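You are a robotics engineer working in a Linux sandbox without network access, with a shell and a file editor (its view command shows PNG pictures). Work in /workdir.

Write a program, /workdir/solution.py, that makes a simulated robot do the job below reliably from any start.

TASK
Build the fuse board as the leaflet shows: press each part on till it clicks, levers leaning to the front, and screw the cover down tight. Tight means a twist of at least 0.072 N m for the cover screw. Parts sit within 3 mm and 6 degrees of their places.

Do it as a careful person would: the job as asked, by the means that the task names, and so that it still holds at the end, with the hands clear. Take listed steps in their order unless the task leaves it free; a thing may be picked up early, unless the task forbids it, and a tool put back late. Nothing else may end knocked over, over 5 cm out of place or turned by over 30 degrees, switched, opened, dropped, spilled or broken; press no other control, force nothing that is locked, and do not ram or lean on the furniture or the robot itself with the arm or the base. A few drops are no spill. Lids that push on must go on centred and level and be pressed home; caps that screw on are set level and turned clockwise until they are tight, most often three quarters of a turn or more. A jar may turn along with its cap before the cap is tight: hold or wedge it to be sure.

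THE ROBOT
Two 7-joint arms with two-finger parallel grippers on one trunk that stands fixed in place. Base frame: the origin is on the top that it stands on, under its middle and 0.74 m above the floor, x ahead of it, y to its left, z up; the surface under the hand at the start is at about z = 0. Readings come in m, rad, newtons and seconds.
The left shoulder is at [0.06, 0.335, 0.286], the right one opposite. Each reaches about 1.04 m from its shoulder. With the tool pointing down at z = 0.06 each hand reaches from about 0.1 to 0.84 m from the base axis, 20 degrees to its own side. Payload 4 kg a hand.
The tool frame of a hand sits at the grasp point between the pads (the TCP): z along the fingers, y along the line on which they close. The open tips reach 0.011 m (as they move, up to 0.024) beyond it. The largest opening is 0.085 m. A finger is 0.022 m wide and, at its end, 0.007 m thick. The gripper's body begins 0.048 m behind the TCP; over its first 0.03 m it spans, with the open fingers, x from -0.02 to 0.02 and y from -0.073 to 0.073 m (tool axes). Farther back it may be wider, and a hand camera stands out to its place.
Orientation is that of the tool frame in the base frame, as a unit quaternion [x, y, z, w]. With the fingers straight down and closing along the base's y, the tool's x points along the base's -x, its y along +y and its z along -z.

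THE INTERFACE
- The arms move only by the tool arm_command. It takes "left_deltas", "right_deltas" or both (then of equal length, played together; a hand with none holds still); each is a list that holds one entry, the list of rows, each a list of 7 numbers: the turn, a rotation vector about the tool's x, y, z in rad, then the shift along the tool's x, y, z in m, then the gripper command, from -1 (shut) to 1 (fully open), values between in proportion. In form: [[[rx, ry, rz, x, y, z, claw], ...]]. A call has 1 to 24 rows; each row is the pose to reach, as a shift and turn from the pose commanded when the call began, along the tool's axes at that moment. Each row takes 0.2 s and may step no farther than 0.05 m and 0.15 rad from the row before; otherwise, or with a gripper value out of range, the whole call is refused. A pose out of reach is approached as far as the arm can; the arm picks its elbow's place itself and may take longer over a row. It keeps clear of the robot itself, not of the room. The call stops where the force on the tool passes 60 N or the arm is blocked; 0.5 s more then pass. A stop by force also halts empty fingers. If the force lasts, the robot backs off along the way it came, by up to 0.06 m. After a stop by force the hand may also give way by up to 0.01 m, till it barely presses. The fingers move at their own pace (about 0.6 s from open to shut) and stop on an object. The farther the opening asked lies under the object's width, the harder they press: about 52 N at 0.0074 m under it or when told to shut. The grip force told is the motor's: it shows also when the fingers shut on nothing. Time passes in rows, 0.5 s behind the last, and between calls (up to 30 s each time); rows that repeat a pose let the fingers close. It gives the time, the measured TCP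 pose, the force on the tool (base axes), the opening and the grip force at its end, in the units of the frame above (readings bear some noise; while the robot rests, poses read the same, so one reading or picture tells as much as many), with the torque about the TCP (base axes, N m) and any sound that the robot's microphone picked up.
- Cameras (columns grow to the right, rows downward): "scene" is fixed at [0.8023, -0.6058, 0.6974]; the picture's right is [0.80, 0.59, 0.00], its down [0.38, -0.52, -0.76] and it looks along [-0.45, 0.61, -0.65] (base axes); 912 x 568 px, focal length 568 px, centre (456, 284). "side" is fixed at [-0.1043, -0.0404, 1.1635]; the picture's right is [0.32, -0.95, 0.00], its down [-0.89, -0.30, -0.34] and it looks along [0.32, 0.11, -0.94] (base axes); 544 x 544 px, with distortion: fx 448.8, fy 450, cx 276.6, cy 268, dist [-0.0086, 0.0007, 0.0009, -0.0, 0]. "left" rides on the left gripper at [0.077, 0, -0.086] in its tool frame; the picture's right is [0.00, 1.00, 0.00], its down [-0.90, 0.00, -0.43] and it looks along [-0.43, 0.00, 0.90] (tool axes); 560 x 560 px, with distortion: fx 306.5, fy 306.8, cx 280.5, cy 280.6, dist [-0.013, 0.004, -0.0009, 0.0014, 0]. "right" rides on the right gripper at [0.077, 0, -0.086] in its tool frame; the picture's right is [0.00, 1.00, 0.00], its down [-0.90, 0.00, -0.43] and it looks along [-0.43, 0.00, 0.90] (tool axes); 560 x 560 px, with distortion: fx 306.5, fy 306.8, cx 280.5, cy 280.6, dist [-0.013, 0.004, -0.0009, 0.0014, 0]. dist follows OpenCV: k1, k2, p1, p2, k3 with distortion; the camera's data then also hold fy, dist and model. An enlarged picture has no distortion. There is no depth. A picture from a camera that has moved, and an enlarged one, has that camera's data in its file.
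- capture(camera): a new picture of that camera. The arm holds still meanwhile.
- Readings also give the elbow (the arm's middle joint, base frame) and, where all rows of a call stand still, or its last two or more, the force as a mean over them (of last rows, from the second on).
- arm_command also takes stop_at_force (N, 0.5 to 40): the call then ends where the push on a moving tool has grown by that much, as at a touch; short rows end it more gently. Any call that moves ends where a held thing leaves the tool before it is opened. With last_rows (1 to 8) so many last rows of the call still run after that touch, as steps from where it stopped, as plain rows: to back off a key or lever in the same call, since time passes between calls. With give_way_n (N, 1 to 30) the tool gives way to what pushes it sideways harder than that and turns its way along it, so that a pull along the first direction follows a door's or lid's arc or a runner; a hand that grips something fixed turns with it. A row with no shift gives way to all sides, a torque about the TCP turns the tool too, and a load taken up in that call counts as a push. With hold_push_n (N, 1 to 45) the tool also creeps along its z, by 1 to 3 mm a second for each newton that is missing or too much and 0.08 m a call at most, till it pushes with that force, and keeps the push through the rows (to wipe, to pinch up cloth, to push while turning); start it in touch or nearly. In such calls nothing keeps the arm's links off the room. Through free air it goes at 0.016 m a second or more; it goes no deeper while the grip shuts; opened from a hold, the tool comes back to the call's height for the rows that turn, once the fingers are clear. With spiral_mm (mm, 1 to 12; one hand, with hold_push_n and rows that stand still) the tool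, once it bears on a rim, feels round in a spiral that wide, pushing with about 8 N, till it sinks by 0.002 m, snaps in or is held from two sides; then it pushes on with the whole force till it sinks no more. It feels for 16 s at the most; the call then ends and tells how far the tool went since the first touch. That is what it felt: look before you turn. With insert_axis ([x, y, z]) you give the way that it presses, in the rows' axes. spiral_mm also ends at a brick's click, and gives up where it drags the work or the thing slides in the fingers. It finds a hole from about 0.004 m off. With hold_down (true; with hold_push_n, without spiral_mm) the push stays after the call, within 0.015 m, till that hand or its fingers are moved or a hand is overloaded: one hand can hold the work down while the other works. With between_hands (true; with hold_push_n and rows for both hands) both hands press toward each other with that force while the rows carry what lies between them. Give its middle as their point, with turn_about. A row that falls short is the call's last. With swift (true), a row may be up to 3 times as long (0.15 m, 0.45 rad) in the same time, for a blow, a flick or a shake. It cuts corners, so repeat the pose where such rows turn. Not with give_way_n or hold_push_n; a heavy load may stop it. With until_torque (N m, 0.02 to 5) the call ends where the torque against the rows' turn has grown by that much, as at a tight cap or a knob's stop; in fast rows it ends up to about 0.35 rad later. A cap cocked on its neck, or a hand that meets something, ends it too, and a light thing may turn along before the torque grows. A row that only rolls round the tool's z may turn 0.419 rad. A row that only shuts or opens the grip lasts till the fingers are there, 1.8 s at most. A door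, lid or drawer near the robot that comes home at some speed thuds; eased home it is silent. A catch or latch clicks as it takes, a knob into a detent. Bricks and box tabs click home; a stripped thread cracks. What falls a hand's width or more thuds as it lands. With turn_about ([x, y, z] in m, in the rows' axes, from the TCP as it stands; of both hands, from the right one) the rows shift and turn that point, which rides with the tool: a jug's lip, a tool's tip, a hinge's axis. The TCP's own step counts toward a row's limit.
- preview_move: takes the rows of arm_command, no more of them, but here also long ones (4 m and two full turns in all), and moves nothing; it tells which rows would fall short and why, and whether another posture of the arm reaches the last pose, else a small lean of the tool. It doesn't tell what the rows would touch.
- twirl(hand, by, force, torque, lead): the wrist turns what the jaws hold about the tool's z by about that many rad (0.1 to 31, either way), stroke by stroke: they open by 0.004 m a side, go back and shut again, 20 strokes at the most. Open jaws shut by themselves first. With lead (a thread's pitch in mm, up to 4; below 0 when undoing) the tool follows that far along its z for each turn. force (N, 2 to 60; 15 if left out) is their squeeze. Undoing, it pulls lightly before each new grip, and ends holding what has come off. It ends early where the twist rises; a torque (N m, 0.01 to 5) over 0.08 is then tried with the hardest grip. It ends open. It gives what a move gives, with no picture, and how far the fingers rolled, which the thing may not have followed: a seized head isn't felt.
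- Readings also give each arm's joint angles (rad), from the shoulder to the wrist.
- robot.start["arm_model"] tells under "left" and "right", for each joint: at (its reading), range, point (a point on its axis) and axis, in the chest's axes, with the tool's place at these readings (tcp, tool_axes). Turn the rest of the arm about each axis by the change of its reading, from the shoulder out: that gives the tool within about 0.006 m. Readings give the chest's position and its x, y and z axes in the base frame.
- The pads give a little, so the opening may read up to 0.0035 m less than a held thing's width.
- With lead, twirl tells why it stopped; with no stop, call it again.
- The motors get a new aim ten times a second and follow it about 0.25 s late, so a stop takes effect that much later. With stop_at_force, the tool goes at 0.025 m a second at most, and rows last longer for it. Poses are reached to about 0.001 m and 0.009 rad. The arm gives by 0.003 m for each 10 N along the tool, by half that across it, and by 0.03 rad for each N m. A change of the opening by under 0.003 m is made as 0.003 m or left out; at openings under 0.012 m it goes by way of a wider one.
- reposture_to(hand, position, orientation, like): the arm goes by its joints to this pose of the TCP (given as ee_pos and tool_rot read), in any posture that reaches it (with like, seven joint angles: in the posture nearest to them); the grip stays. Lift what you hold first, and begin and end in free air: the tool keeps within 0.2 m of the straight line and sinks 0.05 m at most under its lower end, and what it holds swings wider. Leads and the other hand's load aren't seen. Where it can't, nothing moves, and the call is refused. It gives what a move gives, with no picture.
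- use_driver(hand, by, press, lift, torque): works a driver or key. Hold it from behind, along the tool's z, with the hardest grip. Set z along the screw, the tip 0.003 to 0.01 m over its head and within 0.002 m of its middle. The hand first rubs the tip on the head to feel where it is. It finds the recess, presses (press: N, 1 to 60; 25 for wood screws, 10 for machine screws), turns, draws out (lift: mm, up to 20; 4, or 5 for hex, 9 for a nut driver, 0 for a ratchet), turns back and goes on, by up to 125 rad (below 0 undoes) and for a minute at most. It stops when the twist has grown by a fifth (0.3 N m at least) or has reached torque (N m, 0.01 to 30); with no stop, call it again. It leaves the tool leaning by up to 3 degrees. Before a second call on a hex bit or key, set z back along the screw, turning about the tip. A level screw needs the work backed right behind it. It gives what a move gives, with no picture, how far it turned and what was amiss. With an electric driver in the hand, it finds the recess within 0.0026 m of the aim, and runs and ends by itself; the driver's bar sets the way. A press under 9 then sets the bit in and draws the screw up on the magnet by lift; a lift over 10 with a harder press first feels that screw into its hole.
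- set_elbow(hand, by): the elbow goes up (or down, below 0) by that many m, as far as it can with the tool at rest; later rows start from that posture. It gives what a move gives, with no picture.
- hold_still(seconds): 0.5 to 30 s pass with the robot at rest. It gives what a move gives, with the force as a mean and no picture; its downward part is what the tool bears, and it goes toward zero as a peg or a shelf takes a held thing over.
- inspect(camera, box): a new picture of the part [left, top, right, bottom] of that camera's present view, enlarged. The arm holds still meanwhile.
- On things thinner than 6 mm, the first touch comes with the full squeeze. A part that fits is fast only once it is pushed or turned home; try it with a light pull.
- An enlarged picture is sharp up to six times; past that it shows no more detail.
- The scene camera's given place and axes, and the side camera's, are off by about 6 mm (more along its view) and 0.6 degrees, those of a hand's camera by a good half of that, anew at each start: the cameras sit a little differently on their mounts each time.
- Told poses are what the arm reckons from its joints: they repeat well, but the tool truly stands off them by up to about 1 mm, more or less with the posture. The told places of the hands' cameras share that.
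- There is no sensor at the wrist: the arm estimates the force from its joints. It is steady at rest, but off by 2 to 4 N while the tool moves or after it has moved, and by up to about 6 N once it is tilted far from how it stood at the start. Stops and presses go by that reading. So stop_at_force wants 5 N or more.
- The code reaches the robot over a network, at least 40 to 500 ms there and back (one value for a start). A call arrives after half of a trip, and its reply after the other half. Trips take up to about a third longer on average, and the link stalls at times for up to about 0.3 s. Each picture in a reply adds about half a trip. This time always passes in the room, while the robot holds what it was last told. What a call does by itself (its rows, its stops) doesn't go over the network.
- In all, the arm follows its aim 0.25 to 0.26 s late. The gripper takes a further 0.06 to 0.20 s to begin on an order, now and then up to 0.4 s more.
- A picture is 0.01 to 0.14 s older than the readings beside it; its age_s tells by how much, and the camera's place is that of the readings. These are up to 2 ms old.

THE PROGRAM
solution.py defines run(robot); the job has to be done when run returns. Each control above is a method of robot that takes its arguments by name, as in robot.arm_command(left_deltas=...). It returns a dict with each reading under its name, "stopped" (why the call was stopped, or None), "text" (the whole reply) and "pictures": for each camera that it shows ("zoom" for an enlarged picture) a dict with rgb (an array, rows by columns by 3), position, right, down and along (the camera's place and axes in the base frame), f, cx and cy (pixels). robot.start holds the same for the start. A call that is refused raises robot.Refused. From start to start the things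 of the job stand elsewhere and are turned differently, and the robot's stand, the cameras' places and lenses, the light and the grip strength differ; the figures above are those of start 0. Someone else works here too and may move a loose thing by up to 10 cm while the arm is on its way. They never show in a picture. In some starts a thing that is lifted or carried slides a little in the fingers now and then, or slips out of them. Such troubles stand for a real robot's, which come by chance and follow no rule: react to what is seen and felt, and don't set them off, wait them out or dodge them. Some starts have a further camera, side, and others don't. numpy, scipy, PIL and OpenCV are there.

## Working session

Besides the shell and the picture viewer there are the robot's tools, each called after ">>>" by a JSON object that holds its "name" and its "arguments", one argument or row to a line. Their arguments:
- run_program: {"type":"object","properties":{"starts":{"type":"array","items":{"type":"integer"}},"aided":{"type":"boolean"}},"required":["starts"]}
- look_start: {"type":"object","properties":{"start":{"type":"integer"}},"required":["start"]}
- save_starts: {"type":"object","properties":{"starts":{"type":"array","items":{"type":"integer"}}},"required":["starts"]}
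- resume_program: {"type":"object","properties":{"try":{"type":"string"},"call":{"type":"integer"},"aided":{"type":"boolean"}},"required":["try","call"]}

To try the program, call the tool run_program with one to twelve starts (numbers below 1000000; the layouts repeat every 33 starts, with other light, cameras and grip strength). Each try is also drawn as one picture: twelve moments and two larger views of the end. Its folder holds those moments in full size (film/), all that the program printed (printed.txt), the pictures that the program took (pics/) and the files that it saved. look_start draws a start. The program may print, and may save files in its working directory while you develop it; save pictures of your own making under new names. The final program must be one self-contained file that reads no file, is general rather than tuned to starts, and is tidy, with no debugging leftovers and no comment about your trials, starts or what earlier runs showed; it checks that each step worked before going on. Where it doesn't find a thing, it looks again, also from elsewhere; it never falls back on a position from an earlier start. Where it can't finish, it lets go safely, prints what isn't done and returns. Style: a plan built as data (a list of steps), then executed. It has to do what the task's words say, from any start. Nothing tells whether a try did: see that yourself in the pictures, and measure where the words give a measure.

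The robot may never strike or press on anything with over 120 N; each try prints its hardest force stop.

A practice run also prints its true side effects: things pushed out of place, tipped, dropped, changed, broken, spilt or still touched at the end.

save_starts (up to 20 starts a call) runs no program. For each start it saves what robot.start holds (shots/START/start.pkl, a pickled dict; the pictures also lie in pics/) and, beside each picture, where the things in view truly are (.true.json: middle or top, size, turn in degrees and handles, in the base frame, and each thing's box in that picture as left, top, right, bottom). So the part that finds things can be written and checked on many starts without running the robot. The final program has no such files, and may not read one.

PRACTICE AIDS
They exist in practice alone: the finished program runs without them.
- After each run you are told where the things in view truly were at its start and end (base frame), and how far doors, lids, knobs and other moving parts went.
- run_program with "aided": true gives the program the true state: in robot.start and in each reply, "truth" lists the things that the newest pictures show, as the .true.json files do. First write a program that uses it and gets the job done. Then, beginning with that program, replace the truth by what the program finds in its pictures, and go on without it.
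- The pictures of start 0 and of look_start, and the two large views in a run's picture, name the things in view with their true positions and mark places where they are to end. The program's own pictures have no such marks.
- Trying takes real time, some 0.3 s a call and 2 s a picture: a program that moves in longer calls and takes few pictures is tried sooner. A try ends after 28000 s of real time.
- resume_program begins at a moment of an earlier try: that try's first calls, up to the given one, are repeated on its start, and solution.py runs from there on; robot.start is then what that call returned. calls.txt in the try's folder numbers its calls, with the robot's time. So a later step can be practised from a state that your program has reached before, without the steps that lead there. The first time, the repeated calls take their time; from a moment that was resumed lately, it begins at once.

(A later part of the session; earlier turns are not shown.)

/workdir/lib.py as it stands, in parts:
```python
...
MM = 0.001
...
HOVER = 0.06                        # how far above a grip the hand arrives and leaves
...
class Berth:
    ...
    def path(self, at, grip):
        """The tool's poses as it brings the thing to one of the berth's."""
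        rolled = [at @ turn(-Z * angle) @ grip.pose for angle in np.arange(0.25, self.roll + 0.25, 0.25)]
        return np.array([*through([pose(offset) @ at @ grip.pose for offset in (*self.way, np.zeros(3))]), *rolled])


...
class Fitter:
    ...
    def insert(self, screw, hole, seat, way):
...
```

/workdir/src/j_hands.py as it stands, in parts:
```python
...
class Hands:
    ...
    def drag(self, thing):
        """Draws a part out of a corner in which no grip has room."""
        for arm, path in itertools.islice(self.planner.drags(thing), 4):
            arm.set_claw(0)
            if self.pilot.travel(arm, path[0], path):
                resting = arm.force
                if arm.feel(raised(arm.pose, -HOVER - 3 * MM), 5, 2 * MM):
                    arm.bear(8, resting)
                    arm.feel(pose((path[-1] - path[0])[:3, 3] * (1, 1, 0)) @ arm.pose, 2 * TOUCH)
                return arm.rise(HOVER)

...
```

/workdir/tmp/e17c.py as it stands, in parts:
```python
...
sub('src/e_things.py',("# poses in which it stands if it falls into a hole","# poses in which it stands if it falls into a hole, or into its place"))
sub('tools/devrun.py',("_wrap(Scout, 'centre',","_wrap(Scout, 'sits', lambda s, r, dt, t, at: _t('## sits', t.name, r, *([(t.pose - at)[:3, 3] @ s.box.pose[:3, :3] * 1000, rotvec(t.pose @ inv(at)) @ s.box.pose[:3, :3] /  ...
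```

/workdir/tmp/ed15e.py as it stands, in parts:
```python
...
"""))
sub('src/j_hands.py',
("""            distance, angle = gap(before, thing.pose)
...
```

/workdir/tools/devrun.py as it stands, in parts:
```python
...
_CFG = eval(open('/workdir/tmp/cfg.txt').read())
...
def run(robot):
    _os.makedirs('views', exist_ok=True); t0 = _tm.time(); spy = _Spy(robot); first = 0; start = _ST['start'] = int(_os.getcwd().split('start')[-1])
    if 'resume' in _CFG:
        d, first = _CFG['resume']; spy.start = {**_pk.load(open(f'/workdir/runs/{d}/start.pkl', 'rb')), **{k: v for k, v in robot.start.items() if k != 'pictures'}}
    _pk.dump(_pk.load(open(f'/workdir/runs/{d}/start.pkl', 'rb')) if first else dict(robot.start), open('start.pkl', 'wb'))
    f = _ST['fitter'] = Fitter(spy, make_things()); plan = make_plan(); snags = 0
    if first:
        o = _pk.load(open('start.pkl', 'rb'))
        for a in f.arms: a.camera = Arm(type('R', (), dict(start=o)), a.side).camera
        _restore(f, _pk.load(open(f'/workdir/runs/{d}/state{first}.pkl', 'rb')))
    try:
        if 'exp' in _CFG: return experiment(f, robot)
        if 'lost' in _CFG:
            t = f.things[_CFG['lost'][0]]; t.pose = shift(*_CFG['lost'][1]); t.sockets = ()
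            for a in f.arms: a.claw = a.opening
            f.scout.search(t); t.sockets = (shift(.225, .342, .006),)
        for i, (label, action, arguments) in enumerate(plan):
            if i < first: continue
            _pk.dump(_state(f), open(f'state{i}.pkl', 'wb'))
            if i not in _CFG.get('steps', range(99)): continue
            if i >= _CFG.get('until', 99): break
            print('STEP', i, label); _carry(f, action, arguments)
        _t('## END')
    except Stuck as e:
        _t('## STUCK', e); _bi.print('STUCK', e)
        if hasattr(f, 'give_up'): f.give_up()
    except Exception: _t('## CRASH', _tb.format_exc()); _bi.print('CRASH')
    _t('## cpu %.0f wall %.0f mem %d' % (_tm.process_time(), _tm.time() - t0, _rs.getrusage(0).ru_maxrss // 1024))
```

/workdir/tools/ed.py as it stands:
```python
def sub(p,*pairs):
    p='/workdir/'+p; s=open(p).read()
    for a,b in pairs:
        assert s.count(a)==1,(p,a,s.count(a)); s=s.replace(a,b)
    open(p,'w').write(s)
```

```bash
cd /workdir && grep -n "dragged" -B9 runs/073_start458/trace.txt | cut -c1-220; cat src/k_fitter.py
```

```text
38-[121 337s]   r mv 11  [ 614.3 -221.9  301.6] F [ 1.3  0.1 -0.1] op 45.3 g 0.1 q [-0.1  0.8 -1.   1.1  0.9  1.6  0.5]
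39-[122 340s]   r mv 11  [ 628.9 -428.   511.6] F [0.6 0.3 1.3] op 45.3 g 0.0 q [-0.7  0.4 -1.   1.   0.6  1.4 -0.2]
40-[123 341s]   r mv 2  [ 623.2 -447.3  535.9] F [1.2 0.1 0.8] op 45.3 g 0.1
41-[124 344s]   r reposture_to 0  [ 622.9 -447.7  535.7] F [1.  0.  0.4] op 45.3 g 0.0 q [-0.2  0.2 -0.   1.   0.   1.3  0. ]
42-[125 347s]   l mv 10  [577.  133.4 263.2] F [-2.5 -0.3 -0.3] op 0.0 g 46.4 q [ 0.1  0.5 -0.4  1.5  0.3  1.   0.4]
43-[126 349s]   l mv 7  [550.3 -56.  100.5] F [-1.3 -0.2 -0.5] op 0.0 g 46.1 q [ 0.5  1.  -0.5  1.1  0.4  1.2  0.7]
44-[127 354s]   l mv 24 {'stop_at_force': 5} [549.6 -55.3  53. ] F [-0.6  1.2 -0.1] op 0.0 g 46.4
45-[128 357s]   l mv 8 {'stop_at_force': 5} [550.7 -56.6  40.5] F [-1.3  1.5  3.3] op 0.0 g 47.5
46-[129 358s]   l mv 4  [550.6 -56.4  98.2] F [-1.3  0.5 -1.2] op 0.0 g 46.4
47:[129 358s] ## dragged blue bar 2s
--
65-[141 383s]   route 1.6s NONE
66-[141 383s]   route 1.3s NONE
67-[141 383s]   approach 5.8s None
68-[142 392s]   l mv 2  [623.1 447.9 535.7] F [-1.2 -2.2 -1.3] op 0.0 g 46.1
69-[143 394s]   l mv 10  [574.6 132.6 263.2] F [-1.5  0.5 -1.2] op 0.0 g 46.4 q [ 0.4  0.5 -0.1  1.3  0.3  1.2 -1.7]
70-[144 396s]   l mv 7  [549.  -55.4 100.8] F [ 0.4  0.  -1.3] op 0.0 g 47.0 q [ 0.6  0.9 -0.1  1.1  0.1  1.2 -2.3]
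71-[145 402s]   l mv 24 {'stop_at_force': 5} [549.2 -55.2  53.2] F [-1.4  1.4  1.2] op 0.0 g 46.8
72-[146 404s]   l mv 8 {'stop_at_force': 5} [549.4 -56.2  40.5] F [-1.7  1.6  2.8] op 0.0 g 47.1
73-[147 406s]   l mv 4  [549.2 -55.2  98.5] F [-2.  -0.2 -1.1] op 0.0 g 47.4
74:[147 406s] ## dragged blue bar 2s
--
90-[159 433s]   r mv 11  [522.9 -80.6 144.4] F [1.2 0.6 0.2] op 0.0 g 44.9 q [ 0.4  0.6 -0.3  1.7  0.7  0.8  0.6]
91-[160 436s]   r mv 11  [529.4 -84.  120.1] F [0.5 0.7 0.4] op 0.0 g 46.1 q [ 0.5  0.7 -0.1  1.6  0.3  0.9 -0.4]
92-[161 439s]   r mv 11  [543.2 -66.7 104.1] F [ 1.1 -0.4  0.1] op 0.0 g 45.5 q [ 0.7  0.8  0.2  1.4 -0.1  1.  -1.5]
93-[162 441s]   r mv 5  [549.4 -55.7 100.3] F [ 0.4 -0.2  0.1] op 0.0 g 45.5
94-[163 446s]   r mv 24 {'stop_at_force': 5} [549.4 -56.1  52.8] F [1.9 0.4 1.3] op 0.0 g 45.2
95-[164 449s]   r mv 8 {'stop_at_force': 5} [549.2 -55.4  39.4] F [-0.6  0.7  1.6] op 0.0 g 45.6 stopped in row 8 (right hand): the force on the tool changed by as much as was asked; the commanded pose now lies on the ro
96-[165 450s]   r mv 1  [549.6 -55.2  39.4] F [-1.2  0.5  4.6] op 0.0 g 47.4
97-[166 453s]   r mv 13 {'stop_at_force': 18} [ 537.8 -102.1   39.6] F [1.  3.7 2.5] op 0.0 g 47.8
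98-[167 454s]   r mv 4  [ 536.3 -103.2   97.8] F [-0.3  1.2 -0.8] op 0.0 g 45.9
99:[167 454s] ## dragged blue bar 2s


# ---------------------------------------------------------------- the steps of the job

HARDEST_PUSH = 52                   # newtons
TWIST = 0.3                         # N m to which the screws are done up: well over the noise of the reading
DRIVER_PUSH = 12                    # newtons
STROKE, STROKES = 270 * DEG, 14     # of the screwdriver
UNWIND = 3 * DEG                    # by which it is turned back to free its tip
RECESS = 3 * MM                     # how deep that goes into a head
SEATED = 3.5 * MM                   # how far above its place the cover may be felt or seen to sit
HEAD = np.array([0, 0, 20 * MM])    # the top of a screw
SCREW_DEPTH = 13                    # mm by which a screw sinks into its hole before it is turned


class Landing:
    """Guides a thing to its berth under the eyes of both hands, measuring it against a fixed anchor."""

    def __init__(self, hands, thing, berth, anchor, span=0.11):
        self.hands, self.scout, self.thing, self.berth, self.anchor, self.span = hands, hands.scout, thing, berth, anchor, span
        thing.sockets = berth.poses[:1] if thing.part else ()
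        self.arm, self.target = hands.bring(thing, berth)
        foot = thing.shape.skin[thing.shape.skin[:, 2] < 0.051]
        self.marks = foot[::len(foot) // 40]
        self.helper = hands.pilot.watch(self.arm, self.target, apply(self.target, self.marks))
        self.tool, self.top, self.resting = self.target @ self.arm.grip.pose, self.arm.pose[2, 3], self.arm.force

    @property
    def height(self):
        """Of the thing above its place."""
        return self.arm.pose[2, 3] - self.tool[2, 3]

    def leave(self):
        self.arm.rise(max(self.top - self.arm.pose[2, 3], 0))

    def back_out(self, reason):
        self.leave()
        raise Snag(f"the {self.thing.name} {reason}")

    def views(self, *arms):
        here, there = (apply(T, self.marks.mean(0)) for T in (self.thing.pose, self.target))
        return [self.scout.look(arm, (here + there) / 2, self.span + np.linalg.norm(here - there) / 2) for arm in arms if arm]

    def locate(self):
        """Finds where the held thing is, and so where the tool has to go. Gives the thing's pose."""
        if not self.arm.grips(self.arm.grip):
            self.back_out("is no longer held as it was")
        whole, _ = self.hands.see_load(self.arm)
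        own = self.views(self.arm) if self.anchor.small else [whole]
        seen = self.scout.gauge(self.arm, own + self.views(self.helper), self.anchor)
        self.tool = self.target @ inv(seen.pose) @ self.arm.pose
        return seen.pose

    def descend(self):
        """Takes the thing along its way, and holds it exactly at the last point of that."""
        arm, way = self.arm, self.berth.way
        self.locate()
        if not self.hands.planner.docking(arm, self.thing, arm.grip, replace(self.berth, poses=[self.target])):
            self.back_out("has slid in the fingers")
        arm.go(pose(way[0]) @ self.tool)
        arm.trim(pose(way[0]) @ self.tool, self.resting)
        arm.heard = ""
        for offset in way[1:]:
            if arm.feel(pose(offset) @ self.tool, TOUCH):
                self.back_out(f"met something {self.height / MM:.0f} mm above its place")
        self.align()

    def align(self):
        arm, offset = self.arm, pose(self.berth.way[-1])
        for _ in range(3):
            errors = np.abs(apply(self.locate(), self.marks) - apply(offset @ self.target, self.marks)).max(0)
            if errors.max() > 9 * MM:
                self.back_out("has slid in the fingers")
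            if np.all(errors < (0.6 * MM, 0.6 * MM, 2 * MM)) or arm.jostled(self.resting):
                break
            arm.play([offset @ self.tool])
            arm.trim(offset @ self.tool, self.resting)

    def touch(self, force=7):
        """Goes straight down till it touches, or is a little under the place."""
        self.arm.feel(raised(self.arm.pose, -self.height - 5 * MM), force, 1.5 * MM)

    def press(self):
        """Pushes straight down, ever harder, till there is a click. Tells whether there was one."""
        arm = self.arm
        self.touch()
        arm.trim(raised(self.tool, self.height), self.resting)
        for push in range(15, 2 * HARDEST_PUSH, 7):
            if "snap" in arm.heard or arm.force[2] - self.resting[2] > HARDEST_PUSH:
                break
            arm.bear(min(push, HARDEST_PUSH + 6), self.resting, self.tool[:3, 3])
        arm.ease(self.resting)
        return "snap" in arm.heard

    def release(self):
        self.arm.ease(self.resting)
        self.hands.let_go(self.arm, self.arm.grip.width + SLACK, self.target)
        self.thing.loose, self.thing.seen = False, None

    def check_seat(self):
        thing, views = self.thing, self.views(self.arm, self.helper)
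        seen = best_fit(thing.shape, thing.pose, views, pose(thing.middle), PLACE_SPREAD, steps(z=(0, 4, 8)), ())
        if (apply(seen.pose, self.marks) - apply(self.target, self.marks))[:, 2].max() > SEATED:
            thing.pose = seen.pose
            raise Snag(f"the {thing.name} doesn't sit in its place")


class Winder:
    """Turns a screw with the driver that a hand holds to its head."""

    def __init__(self, arm, screw, top):
        self.arm, self.screw, self.top = arm, screw, top
        self.start, self.twists, self.seats = arm.load.pose, [], []

    @property
    def tip(self):
        return self.arm.load.pose[:3, 3]

    @property
    def head(self):
        return apply(self.screw.pose, HEAD)

    @property
    def twist(self):
        """On the tool, over what has been usual."""
        return self.arm.torque[2] - np.median(self.twists)

    def push(self, rows):
        self.arm.step([np.eye(4)] * rows, hold_push_n=DRIVER_PUSH)

    def tight(self):
        """Whether two readings show enough of a twist."""
        if self.twist < TWIST:
            return False
        self.push(2)
        return self.twist > 0.8 * TWIST

    def stroke(self):
        """Presses the tip into the head and turns. Tells how far, and whether the screw is then tight."""
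        arm, track = self.arm, []
        self.push(7)
        for angle in np.arange(9) * STROKE / 9:
            track.append((angle, self.tip))
            self.twists.append(arm.torque[2])
            stopped = arm.roll(STROKE / 9, hold_push_n=DRIVER_PUSH)
            if stopped or not arm.grips(arm.grip) or np.linalg.norm(self.tip[:2] - self.start[:2, 3]) > 4.5 * MM:
                raise Snag(f"the screwdriver has slid off the {self.screw.name}")
            self.screw.pose = raised(self.screw.pose, np.clip(self.tip[2] + RECESS, self.top + 2 * MM, self.head[2]) - self.head[2])
            if tight := self.tight():
                break
        deepest = min(tip[2] for _, tip in self.seats + track)
        self.seats += [(turned, tip) for turned, tip in track if tip[2] < deepest + 1.2 * MM]
        return angle + STROKE / 9, tight

    def recess(self):
        """Where the tip has to be as a stroke begins. Held a little off its axis, it seems to go round a small circle in the recess."""
        terms = np.array([(1, np.exp(-1j * angle)) for angle, _ in self.seats] + [(0, 0.7)])
        place = np.linalg.lstsq(terms, np.array([complex(*tip[:2]) for _, tip in self.seats] + [0]), rcond=None)[0].sum()
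        return np.array([place.real, place.imag, self.head[2] - RECESS])

    def swing_back(self, angle):
        """Draws the tip out, turns back, and holds it over the recess again."""
        arm, place = self.arm, self.recess() + 2 * RECESS * self.start[:3, 2]
        arm.step([pose(height * MM * self.start[:3, 2] @ arm.pose[:3, :3]) for height in (6, 12)])
        if self.tip[2] < place[2] - MM:
            arm.rise(place[2] - self.tip[2])
        for _ in range(2):
            arm.roll(-angle / 2)
        arm.play([pose(place, self.start[:3, :3]) @ arm.grip.pose])
        for _ in range(3):
            if np.linalg.norm((place - self.tip)[:2]) > 0.35 * MM:
                arm.play([pose(place - self.tip) @ arm.pose])

    def wind(self):
        """Turns till the screw is tight, and gives the twist. While its head stands high, it has to be so at two strokes."""
        was_tight = False
        for _ in range(STROKES):
            (angle, tight), twist = self.stroke(), self.twist
            self.arm.roll(-UNWIND)
            if tight and (was_tight or self.head[2] < self.top + 6.5 * MM):
                return twist
            self.swing_back(angle - UNWIND)
            was_tight = tight
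        raise Snag(f"the {self.screw.name} doesn't get tight")


class Fitter:
    def __init__(self, robot, things):
        self.things = {thing.name: thing for thing in things}
        self.arms, self.box = [Arm(robot, "left"), Arm(robot, "right")], self.things["box"]
        self.screws = [thing for thing in things if thing.name.endswith("screw")]
        self.planner = Planner(self.arms, self.box, things, [(shape, np.eye(4)) for shape in mast_shapes()])
        self.pilot = Pilot(self.planner)
        self.scout = Scout(self.planner, self.pilot)
        self.hands = Hands(self.planner, self.pilot, self.scout)

    def berth(self, place, way, twins=(UPRIGHT,), lean=17 * DEG, frame=None):
        """A berth from a place and a way in, given in mm in the frame of the box or in another one."""
        frame = self.box.pose if frame is None else frame
        return Berth([frame @ pose(np.multiply(place, MM)) @ twin for twin in twins], np.multiply(way, MM) @ self.box.pose[:3, :3].T, lean)

    def survey(self):
        self.scout.survey()

    def press_on(self, name, place, way, twins=(UPRIGHT,)):
        landing = Landing(self.hands, self.things[name], self.berth(place, way, twins), self.box)
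        landing.descend()
        if not landing.press():
            landing.locate()
            if not landing.press():
                landing.leave()
                self.hands.check_load(landing.arm)
                self.hands.put_aside(landing.arm)
                raise Snag(f"the {name} didn't click")
        landing.release()

    def put_on_cover(self, name, place, way):
        landing = Landing(self.hands, self.things[name], self.berth(place, way, lean=35 * DEG), self.box, span=0.19)
        landing.descend()
        landing.touch(TOUCH)
        if SEATED / 2 < landing.height < 3 * SEATED:        # caught on an edge
            landing.arm.seek(TOUCH, 2.5)
        if landing.height > SEATED:
            landing.back_out(f"met something {landing.height / MM:.0f} mm above its place")
        landing.release()
        landing.check_seat()

    def set_screw(self, hole, way):
        """Takes whichever screw is the readiest. One that has slipped into the hole stays there."""
        hole = self.box.pose @ pose(np.multiply(hole, MM))
        seat = raised(hole, -SCREW_DEPTH * MM)
        screw = max((each for each in self.screws if each.loose),
                    key=lambda each: (np.allclose(each.pose, seat), bool(self.hands.holder(each)), round(each.pose[2, 2])))
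        screw.sockets = (screw.sockets[0], seat)
        if not np.allclose(screw.pose, seat):
            self.insert(screw, hole, seat, way)
        screw.loose = False

    def insert(self, screw, hole, seat, way):
        if screw.pose[2, 2] < -0.99:        # on its head, it may be taken from any side
            sides = (at for at in screw.pose @ ROUND if any(self.planner.holds(screw, at, self.planner.everyway(screw))))
            screw.pose = next(sides, screw.pose)
        berth = self.berth((0, 0, 4 - SCREW_DEPTH), way, ROUND, 47 * DEG, hole)
        arm, target = self.hands.bring(screw, berth)
        error, support = self.scout.centre(arm, disc_shape(3.4), hole)
        tool = (error if support > 0.6 else UPRIGHT) @ target @ arm.grip.pose
        arm.go(pose(berth.way[-1]) @ tool)
        arm.seek(8, 6)
        if arm.pose[2, 3] > tool[2, 3] + 2.5 * MM or not arm.grips(arm.grip):
            arm.rise(berth.way[0][2])
            raise Snag(f"the {screw.name} doesn't go into its hole")
        self.hands.let_go(arm, arm.grip.width + SLACK, seat)
        if not self.scout.stands(screw, seat, arm):
            raise Snag(f"the {screw.name} isn't seen in its hole")

    def over_head(self, screw, driver, way):
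        """The most upright berth in which the driver can turn a screw; if possible, in the hand that has it."""
        head, holder = apply(screw.pose, HEAD), self.hands.holder(driver)
        leaning = [[pose(head) @ turn(unit(np.cross(Z, arm.chain.shoulder - head)) * lean * DEG) @ spun
                    for arm in self.arms[:2 if lean else 1] for spun in ROUND] for lean in (0, 3, 6, 9, 11.5)]
        berths = [Berth(poses, np.multiply(way, MM), 17 * DEG, STROKE + 0.2, spares) for poses, spares in itertools.pairwise(leaning)]
        kept = (berth for berth in berths if holder and self.planner.docking(holder, driver, holder.grip, berth))
        for berth in itertools.chain(kept, (berth for berth in berths if self.planner.finishers(driver, berth))):
            return berth
        raise Stuck(f"the {screw.name} is out of the screwdriver's reach")

    def tighten(self, hole, way):
        hole, driver = apply(self.box.pose, np.multiply(hole, MM)), self.things["screwdriver"]
        screw = min(self.screws, key=lambda each: np.linalg.norm(each.middle - hole))
        landing = Landing(self.hands, driver, self.over_head(screw, driver, way), screw, span=0.04)
        landing.descend()
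        self.pilot.park(self.planner.other(landing.arm))
        landing.touch(5)
        try:
            twist = Winder(landing.arm, screw, COVER_TOP * MM).wind()
        finally:
            landing.leave()
        print(f"  tight at {twist:.2f} N m")

    def put_back(self, name):
        tool = self.things[name]
        places = tool.home @ np.array([shift(y=aside * MM) for aside in (0, -8, 8, -16, 16)])
        place = places[np.argmax(tool.shape.clearance(places, self.planner.bodies(tool), 0.07))]
        self.hands.set_down(*self.hands.bring(tool, Berth([place], np.array([HOVER * Z]), 66 * DEG)))

    def withdraw(self):
        for arm in self.arms:
            self.pilot.park(arm)

    def give_up(self):
        """Sets down what the hands hold and takes them away, as far as that can be done."""
        for action in (self.hands.put_aside, self.hands.lay_down, lambda arm: self.hands.sink(arm, raised(arm.pose, -arm.pose[2, 3]))):
            for arm in self.arms:
                with suppress(Snag, Stuck):
                    if arm.load:
                        action(arm)
        for arm in self.arms:
            with suppress(Snag):
                self.pilot.park(arm)
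```

```bash
cd /workdir && python - <<'E'
import sys; sys.path.insert(0,'tools')
from ed import sub
sub('src/j_hands.py',("-HOVER - 3 * MM), 5, 2 * MM)","-HOVER - 8 * MM), 5, 2 * MM)"))
sub('tools/devrun.py',("    if 'resume' in _CFG:\n","    _CFG.update(_CFG.get('each', {}).get(start, {}))\n    if 'resume' in _CFG:\n"))
E
cat > tmp/cfg.txt <<'E'
dict(maxcalls=700, throw={466:{'green bar':1},467:{'isolator':1},468:{'surge module':1},469:{'purple breaker':1},470:{'blank':1},471:{'blue bar':1}},
 each={466:dict(steps=[0,1]),467:dict(steps=[0,3]),468:dict(steps=[0,3,4]),469:dict(steps=[0,4,5,6]),470:dict(steps=[0,10,11]),471:dict(steps=[0,1,2])})
E
python tools/build.py tools/devrun.py
```

```text
(no output)
```

>>> {"name": "run_program", "arguments": {
  "starts": [466,467,468,469,470,471],
  "aided": true
}}

```text
start 466: the program ran to its end; ended at 506 s after 222 calls; force stops 0; side effects: none; picture: runs/074_start466/film.png
truly, at the start (base frame, m): fuse board cover middle [0.394, 0.519, 0.025], turned -83.0 degrees; blank module middle [0.457, 0.025, 0.036], turned -74.0 degrees; green breaker middle [0.128, -0.06, 0.041], turned -110.0 degrees; yellow breaker middle [0.141, -0.256, 0.041], turned -100.0 degrees; grey breaker middle [0.281, -0.232, 0.041], turned -107.0 degrees; blue breaker middle [0.251, -0.06, 0.041], turned -76.0 degrees; purple breaker middle [0.157, -0.144, 0.041], turned -91.0 degrees; earth leakage trip middle [0.013, -0.152, 0.018], turned 71.0 degrees; surge module middle [0.349, -0.182, 0.037], turned -84.0 degrees; main isolator middle [0.364, -0.035, 0.018], turned -157.0 degrees; busbar middle [0.12, 0.44, 0.01], turned 68.0 degrees; green terminal bar middle [0.419, -0.258, 0.008], turned 169.0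 degrees; blue terminal bar middle [0.561, -0.143, 0.008], turned 59.0 degrees; cover screw middle [0.225, 0.442, 0.016], turned -90.0 degrees; cover screw middle [0.225, 0.398, 0.016], turned -90.0 degrees; green screwdriver middle [0.466, 0.236, 0.015], turned -95.0 degrees
truly, at the end (base frame, m): fuse board cover middle [0.394, 0.519, 0.025], turned -83.0 degrees; blank module middle [0.457, 0.025, 0.036], turned -74.0 degrees; green breaker middle [0.128, -0.06, 0.041], turned -110.0 degrees; yellow breaker middle [0.141, -0.256, 0.041], turned -100.0 degrees; grey breaker middle [0.281, -0.232, 0.041], turned -107.0 degrees; blue breaker middle [0.251, -0.06, 0.041], turned -76.0 degrees; purple breaker middle [0.157, -0.144, 0.041], turned -91.0 degrees; earth leakage trip middle [0.013, -0.152, 0.018], turned 71.0 degrees; surge module middle [0.349, -0.182, 0.037], turned -84.0 degrees; main isolator middle [0.364, -0.035, 0.018], turned -157.0 degrees; busbar middle [0.12, 0.44, 0.01], turned 68.0 degrees; green terminal bar middle [0.381, 0.243, 0.043], turned -90.0 degrees; blue terminal bar middle [0.561, -0.143, 0.008], turned 59.0 degrees; green screwdriver middle [0.466, 0.236, 0.015], turned -95.0 degrees; leaflet middle [0.629, 0.134, 0.133], turned -91.0 degrees

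start 467: the program ran to its end; ended at 443 s after 203 calls; force stops 0; side effects: none; picture: runs/074_start467/film.png
truly, at the start (base frame, m): fuse board cover middle [0.385, 0.451, 0.025], turned -95.0 degrees; blank module middle [0.33, -0.196, 0.036], turned -87.0 degrees; green breaker middle [0.225, -0.174, 0.041], turned -56.0 degrees; yellow breaker middle [0.286, -0.351, 0.041], turned -64.0 degrees; grey breaker middle [0.277, -0.283, 0.041], turned -74.0 degrees; blue breaker middle [0.331, -0.132, 0.041], turned -121.0 degrees; purple breaker middle [0.227, -0.229, 0.041], turned -88.0 degrees; earth leakage trip middle [0.582, -0.257, 0.018], turned 129.0 degrees; surge module middle [0.391, -0.265, 0.037], turned -77.0 degrees; main isolator middle [0.11, -0.174, 0.018], turned -97.0 degrees; busbar middle [0.17, 0.4, 0.01], turned 177.0 degrees; green terminal bar middle [0.438, -0.131, 0.008], turned -86.0 degrees; blue terminal bar middle [0.499, -0.104, 0.008], turned 85.0 degrees; cover screw middle [0.225, 0.342, 0.016], turned -90.0 degrees; cover screw middle [0.225, 0.298, 0.016], turned -90.0 degrees; green screwdriver middle [0.491, 0.176, 0.015], turned -84.0 degrees
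truly, at the end (base frame, m): fuse board cover middle [0.385, 0.451, 0.025], turned -95.0 degrees; blank module middle [0.33, -0.196, 0.036], turned -87.0 degrees; green breaker middle [0.225, -0.174, 0.041], turned -56.0 degrees; yellow breaker middle [0.286, -0.351, 0.041], turned -64.0 degrees; grey breaker middle [0.277, -0.283, 0.041], turned -74.0 degrees; blue breaker middle [0.331, -0.132, 0.041], turned -121.0 degrees; purple breaker middle [0.227, -0.229, 0.041], turned -88.0 degrees; earth leakage trip middle [0.582, -0.257, 0.018], turned 129.0 degrees; surge module middle [0.391, -0.265, 0.037], turned -77.0 degrees; main isolator middle [0.305, 0.005, 0.05], turned -90.0 degrees; busbar middle [0.17, 0.4, 0.01], turned 177.0 degrees; green terminal bar middle [0.438, -0.131, 0.008], turned -86.0 degrees; blue terminal bar middle [0.499, -0.104, 0.008], turned 85.0 degrees; cover screw middle [0.225, 0.342, 0.016], turned -90.0 degrees; cover screw middle [0.225, 0.298, 0.016], turned -90.0 degrees; green screwdriver middle [0.491, 0.176, 0.015], turned -84.0 degrees

start 468: the program ran to its end; ended at 504 s after 230 calls; force stops 0; side effects: none; picture: runs/074_start468/film.png
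truly, at the start (base frame, m): fuse board cover middle [0.383, 0.41, 0.025], turned -89.0 degrees; blank module middle [0.335, -0.156, 0.036], turned -97.0 degrees; green breaker middle [0.219, -0.17, 0.041], turned -86.0 degrees; yellow breaker middle [0.184, -0.35, 0.041], turned -87.0 degrees; grey breaker middle [0.248, -0.28, 0.041], turned -115.0 degrees; blue breaker middle [0.146, -0.063, 0.041], turned -92.0 degrees; purple breaker middle [0.234, -0.21, 0.041], turned -93.0 degrees; earth leakage trip middle [0.48, -0.271, 0.018], turned -49.0 degrees; surge module middle [0.367, -0.268, 0.037], turned -99.0 degrees; main isolator middle [0.12, 0.011, 0.018], turned 137.0 degrees; busbar middle [0.215, 0.445, 0.01], turned 122.0 degrees; green terminal bar middle [0.091, -0.233, 0.008], turned 139.0 degrees; blue terminal bar middle [0.368, -0.415, 0.008], turned -60.0 degrees; cover screw middle [0.225, 0.342, 0.016], turned -90.0 degrees; cover screw middle [0.225, 0.298, 0.016], turned -90.0 degrees; leaflet middle [0.649, 0.038, 0.133], turned -89.0 degrees
truly, at the end (base frame, m): fuse board cover middle [0.383, 0.41, 0.025], turned -89.0 degrees; blank module middle [0.335, -0.156, 0.036], turned -97.0 degrees; green breaker middle [0.219, -0.17, 0.041], turned -86.0 degrees; yellow breaker middle [0.184, -0.35, 0.041], turned -87.0 degrees; grey breaker middle [0.248, -0.28, 0.041], turned -115.0 degrees; blue breaker middle [0.146, -0.063, 0.041], turned -92.0 degrees; purple breaker middle [0.234, -0.21, 0.041], turned -93.0 degrees; earth leakage trip middle [0.48, -0.271, 0.018], turned -49.0 degrees; surge module middle [0.306, 0.031, 0.046], turned -90.0 degrees; main isolator middle [0.306, 0.003, 0.05], turned -90.0 degrees; busbar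 middle [0.215, 0.445, 0.01], turned 122.0 degrees; green terminal bar middle [0.091, -0.233, 0.008], turned 139.0 degrees; blue terminal bar middle [0.368, -0.415, 0.008], turned -60.0 degrees; cover screw middle [0.225, 0.342, 0.016], turned -90.0 degrees; cover screw middle [0.225, 0.298, 0.016], turned -90.0 degrees; green screwdriver middle [0.507, 0.107, 0.015], turned -95.0 degrees

start 469: the program ran to its end; ended at 1240 s after 480 calls; force stops 0; side effects: none; picture: runs/074_start469/film.png
truly, at the start (base frame, m): fuse board cover middle [0.405, 0.391, 0.025], turned -87.0 degrees; blank module middle [0.311, -0.21, 0.036], turned -95.0 degrees; green breaker middle [0.211, -0.167, 0.041], turned -96.0 degrees; yellow breaker middle [0.218, -0.368, 0.041], turned -112.0 degrees; grey breaker middle [0.333, -0.336, 0.041], turned -82.0 degrees; blue breaker middle [0.359, -0.123, 0.041], turned -60.0 degrees; purple breaker middle [0.25, -0.272, 0.041], turned -88.0 degrees; earth leakage trip middle [0.088, -0.168, 0.018], turned -7.0 degrees; surge module middle [0.464, -0.321, 0.037], turned -104.0 degrees; main isolator middle [0.466, -0.212, 0.018], turned 153.0 degrees; busbar middle [0.137, 0.513, 0.01], turned 64.0 degrees; green terminal bar middle [0.358, -0.274, 0.008], turned 9.0 degrees; blue terminal bar middle [0.479, -0.113, 0.008], turned -178.0 degrees; leaflet middle [0.631, 0.147, 0.133], turned -90.0 degrees; green screwdriver middle [0.483, 0.11, 0.015], turned -94.0 degrees; leaflet middle [0.916, 0.085, 0.133], turned 90.0 degrees
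truly, at the end (base frame, m): fuse board cover middle [0.405, 0.391, 0.025], turned -87.0 degrees; blank module middle [0.311, -0.21, 0.036], turned -95.0 degrees; green breaker middle [0.211, -0.167, 0.041], turned -96.0 degrees; yellow breaker middle [0.218, -0.368, 0.041], turned -112.0 degrees; grey breaker middle [0.333, -0.336, 0.041], turned -82.0 degrees; blue breaker middle [0.359, -0.123, 0.041], turned -60.0 degrees; purple breaker middle [0.306, 0.085, 0.05], turned -90.0 degrees; earth leakage trip middle [0.305, 0.058, 0.05], turned -90.0 degrees; surge module middle [0.306, 0.031, 0.046], turned -90.0 degrees; main isolator middle [0.466, -0.212, 0.018], turned 153.0 degrees; busbar middle [0.137, 0.513, 0.01], turned 64.0 degrees; green terminal bar middle [0.358, -0.274, 0.008], turned 9.0 degrees; blue terminal bar middle [0.479, -0.113, 0.008], turned -178.0 degrees; green screwdriver middle [0.483, 0.11, 0.015], turned -94.0 degrees; leaflet middle [0.631, 0.147, 0.133], turned -90.0 degrees

start 470: the program ran to its end; ended at 1254 s after 661 calls; force stops 3, the hardest at 78 N; side effects: none; picture: runs/074_start470/film.png
truly, at the start (base frame, m): fuse board cover middle [0.395, 0.4, 0.025], turned -89.0 degrees; blank module middle [0.391, -0.177, 0.036], turned -89.0 degrees; green breaker middle [0.365, -0.098, 0.041], turned -87.0 degrees; yellow breaker middle [0.233, -0.327, 0.041], turned -88.0 degrees; grey breaker middle [0.232, -0.177, 0.041], turned -111.0 degrees; blue breaker middle [0.117, -0.038, 0.041], turned -101.0 degrees; purple breaker middle [0.237, -0.233, 0.041], turned -94.0 degrees; earth leakage trip middle [0.368, -0.278, 0.041], turned -83.0 degrees; surge module middle [0.367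, -0.33, 0.037], turned -98.0 degrees; main isolator middle [0.12, -0.174, 0.018], turned 53.0 degrees; busbar middle [0.215, 0.459, 0.01], turned 9.0 degrees; green terminal bar middle [0.49, -0.314, 0.008], turned 157.0 degrees; blue terminal bar middle [0.474, -0.227, 0.008], turned -9.0 degrees; leaflet middle [0.625, 0.086, 0.133], turned -91.0 degrees; green screwdriver middle [0.468, 0.107, 0.015], turned -85.0 degrees
truly, at the end (base frame, m): fuse board cover middle [0.395, 0.4, 0.025], turned -89.0 degrees; blank module middle [0.466, -0.086, 0.036], turned 180.0 degrees; green breaker middle [0.306, 0.156, 0.05], turned -90.0 degrees; yellow breaker middle [0.233, -0.327, 0.041], turned -88.0 degrees; grey breaker middle [0.232, -0.177, 0.041], turned -111.0 degrees; blue breaker middle [0.117, -0.038, 0.041], turned -101.0 degrees; purple breaker middle [0.237, -0.233, 0.041], turned -94.0 degrees; earth leakage trip middle [0.368, -0.278, 0.041], turned -83.0 degrees; surge module middle [0.367, -0.33, 0.037], turned -98.0 degrees; main isolator middle [0.12, -0.174, 0.018], turned 53.0 degrees; busbar middle [0.215, 0.459, 0.01], turned 9.0 degrees; green terminal bar middle [0.49, -0.314, 0.008], turned 157.0 degrees; blue terminal bar middle [0.474, -0.227, 0.008], turned -9.0 degrees; cover screw middle [0.225, 0.298, 0.016], turned -90.0 degrees
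STUCK it went wrong too often

start 471: the program ran to its end; ended at 1011 s after 402 calls; force stops 0; side effects: none; picture: runs/074_start471/film.png
truly, at the start (base frame, m): fuse board cover middle [0.376, 0.389, 0.025], turned -97.0 degrees; blank module middle [0.286, -0.17, 0.036], turned -98.0 degrees; green breaker middle [0.144, -0.145, 0.041], turned -122.0 degrees; yellow breaker middle [0.277, -0.391, 0.041], turned -124.0 degrees; grey breaker middle [0.154, -0.284, 0.041], turned -107.0 degrees; blue breaker middle [0.152, -0.014, 0.041], turned -123.0 degrees; purple breaker middle [0.14, -0.229, 0.041], turned -99.0 degrees; earth leakage trip middle [0.592, -0.304, 0.018], turned -65.0 degrees; surge module middle [0.35, -0.245, 0.037], turned -67.0 degrees; main isolator middle [0.464, -0.246, 0.018], turned 63.0 degrees; busbar middle [0.109, 0.149, 0.01], turned -91.0 degrees; green terminal bar middle [0.396, -0.139, 0.008], turned 17.0 degrees; blue terminal bar middle [0.39, -0.43, 0.008], turned -130.0 degrees; cover screw middle [0.226, 0.342, 0.016], turned -90.0 degrees; leaflet middle [0.637, 0.087, 0.133], turned -91.0 degrees; green screwdriver middle [0.486, 0.073, 0.015], turned -97.0 degrees
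truly, at the end (base frame, m): fuse board cover middle [0.376, 0.389, 0.025], turned -97.0 degrees; blank module middle [0.286, -0.17, 0.036], turned -98.0 degrees; green breaker middle [0.144, -0.145, 0.041], turned -122.0 degrees; yellow breaker middle [0.277, -0.391, 0.041], turned -124.0 degrees; grey breaker middle [0.154, -0.284, 0.041], turned -107.0 degrees; blue breaker middle [0.152, -0.014, 0.041], turned -123.0 degrees; purple breaker middle [0.14, -0.229, 0.041], turned -99.0 degrees; earth leakage trip middle [0.592, -0.304, 0.018], turned -65.0 degrees; surge module middle [0.35, -0.245, 0.037], turned -67.0 degrees; main isolator middle [0.464, -0.246, 0.018], turned 63.0 degrees; busbar middle [0.109, 0.149, 0.01], turned -91.0 degrees; green terminal bar middle [0.381, 0.143, 0.043], turned -90.0 degrees; blue terminal bar middle [0.272, 0.115, 0.017], turned -85.0 degrees; cover screw middle [0.226, 0.342, 0.016], turned -90.0 degrees; cover screw middle [0.226, 0.298, 0.016], turned -90.0 degrees
STUCK the blue bar can't be found
```

```bash
cd /workdir && for s in 466 467 468 469 470 471; do echo == $s; grep '##' runs/074_start$s/trace.txt | cut -c1-200 | awk '/INJECT/{p=1} p'; done
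```

```text
== 466
[131 309s] ##   INJECTED throw of green bar
[149 341s] ## rummage green bar True view 31 17s [35.1 -9.4 17.4] up [  0.  -0. -10.] grade 0.77 true [39.3 -8.3 23. ]
[174 408s] ## rummage green bar True view 36 18s [35.4 -7.8 22.2] up [ -0. -10.  -0.] grade 0.74 true [35.3 -7.3 23. ]
[174 408s] ##   the fingers shut to 25 mm at the green bar
[222 506s] ## END
[222 506s] ## cpu 123 wall 699 mem 372
== 467
[107 271s] ##   INJECTED throw of isolator
[119 292s] ## sits isolator False
[134 327s] ## rummage isolator True view 31 20s [-4.4 -5.5 32.8] up [10. -0.  0.] grade 0.83 true [-3.7 -5.5 32. ]
[203 443s] ## END
[203 443s] ## cpu 105 wall 624 mem 366
== 468
[144 335s] ##   INJECTED throw of surge module
[157 359s] ## sits surge module False
[173 395s] ## rummage surge module True view 37 19s [26.7 13.9 34.3] up [10.  3. -0.] grade 0.47 true [25.8 13.8 34. ]
[230 504s] ## END
[230 504s] ## cpu 120 wall 733 mem 369
== 469
[212 473s] ##   INJECTED throw of purple breaker
[228 508s] ## sits purple breaker False
[242 540s] ## rummage purple breaker True view 53 19s [-54.2  12.3  23.3] up [10. -0.  0.] grade 0.82 true [-53.9  11.1  23. ]
[255 593s] ## sits purple breaker False
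[269 625s] ## rummage purple breaker True view 60 18s [-54.2  11.9  23.5] up [10. -0.  0.] grade 0.79 true [-53.9  11.1  23. ]
[269 625s] ##   no way to take the purple breaker is found
[285 684s] ## sits purple breaker False
[297 712s] ## rummage purple breaker True view 67 20s [-53.9  11.7  23.2] up [10. -0.  0.] grade 0.79 true [-53.9  11.1  23. ]
[297 712s] ##   no way to take the purple breaker is found
[309 776s] ## dragged purple breaker 8s
[319 798s] ## sits purple breaker False
[332 830s] ## rummage purple breaker True view 74 19s [-57.7   1.2  23.3] up [10. -0. -0.] grade 0.81 true [-57.9   0.1  23. ]
[332 830s] ##   no way to take the purple breaker is found
[344 893s] ## dragged purple breaker 9s
[354 915s] ## sits purple breaker False
[371 957s] ## rummage purple breaker True view 81 20s [-58.   -6.4  23.6] up [10. -0. -0.] grade 0.77 true [-57.9  -6.9  23. ]
[371 957s] ##   no way to take the purple breaker is found
[381 1016s] ## dragged purple breaker 9s
[392 1041s] ## sits purple breaker False
[411 1086s] ## rummage purple breaker True view 88 20s [-57.6  -9.6  22.2] up [10. -0.  0.] grade 0.82 true [-57.9  -9.9  23. ]
[411 1086s] ##   no way to take the purple breaker is found
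[480 1240s] ## END
[480 1240s] ## cpu 294 wall 1570 mem 379
== 470
[99 249s] ##   INJECTED throw of blank
[114 278s] ## sits blank False
[126 303s] ## rummage blank True view 30 16s [-3.7 14.6 20.9] up [-10.   2.  -1.] grade 0.74 true [-3.8 14.4 22. ]
[144 364s] ## rummage blank True view 34 17s [-3.5 14.6 21.8] up [-10.   2.  -1.] grade 0.75 true [-3.8 14.4 22. ]
[144 364s] ##   no way to take the blank is found
[161 419s] ## rummage blank True view 38 16s [-4.1 14.4 21.5] up [-10.   2.  -1.] grade 0.69 true [-3.8 14.4 22. ]
[161 419s] ##   no way to take the blank is found
[171 465s] ## dragged blank 4s
[188 502s] ## rummage blank True view 42 17s [11.8 11.3 23.4] up [10. -0. -0.] grade 0.78 true [12.2 11.5 23. ]
[188 502s] ##   no way to take the blank is found
[278 683s] ##   the blank didn't click
[353 793s] ##   the blank didn't click
[428 911s] ##   the blank didn't click
[509 1030s] ##   the blank didn't click
[585 1141s] ##   the blank didn't click
[659 1248s] ##   the blank didn't click
[659 1248s] ## STUCK it went wrong too often
[661 1254s] ## cpu 204 wall 1714 mem 391
== 471
[140 360s] ##   INJECTED throw of blue bar
[154 391s] ## sits blue bar False
[170 430s] ## rummage blue bar False view 34 17s [-30.4 -41.8  18.3] up [ 1. -8.  6.] grade 0.33 true [-30.3 -43.8  17. ]
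[188 489s] ## rummage blue bar False view 38 15s [-31.5 -38.1   9.9] up [ 0. 10. -0.] grade 0.26 true [-30.3 -43.8  17. ]
[400 1004s] ## STUCK the blue bar can't be found
[402 1011s] ## cpu 137 wall 1119 mem 371
```

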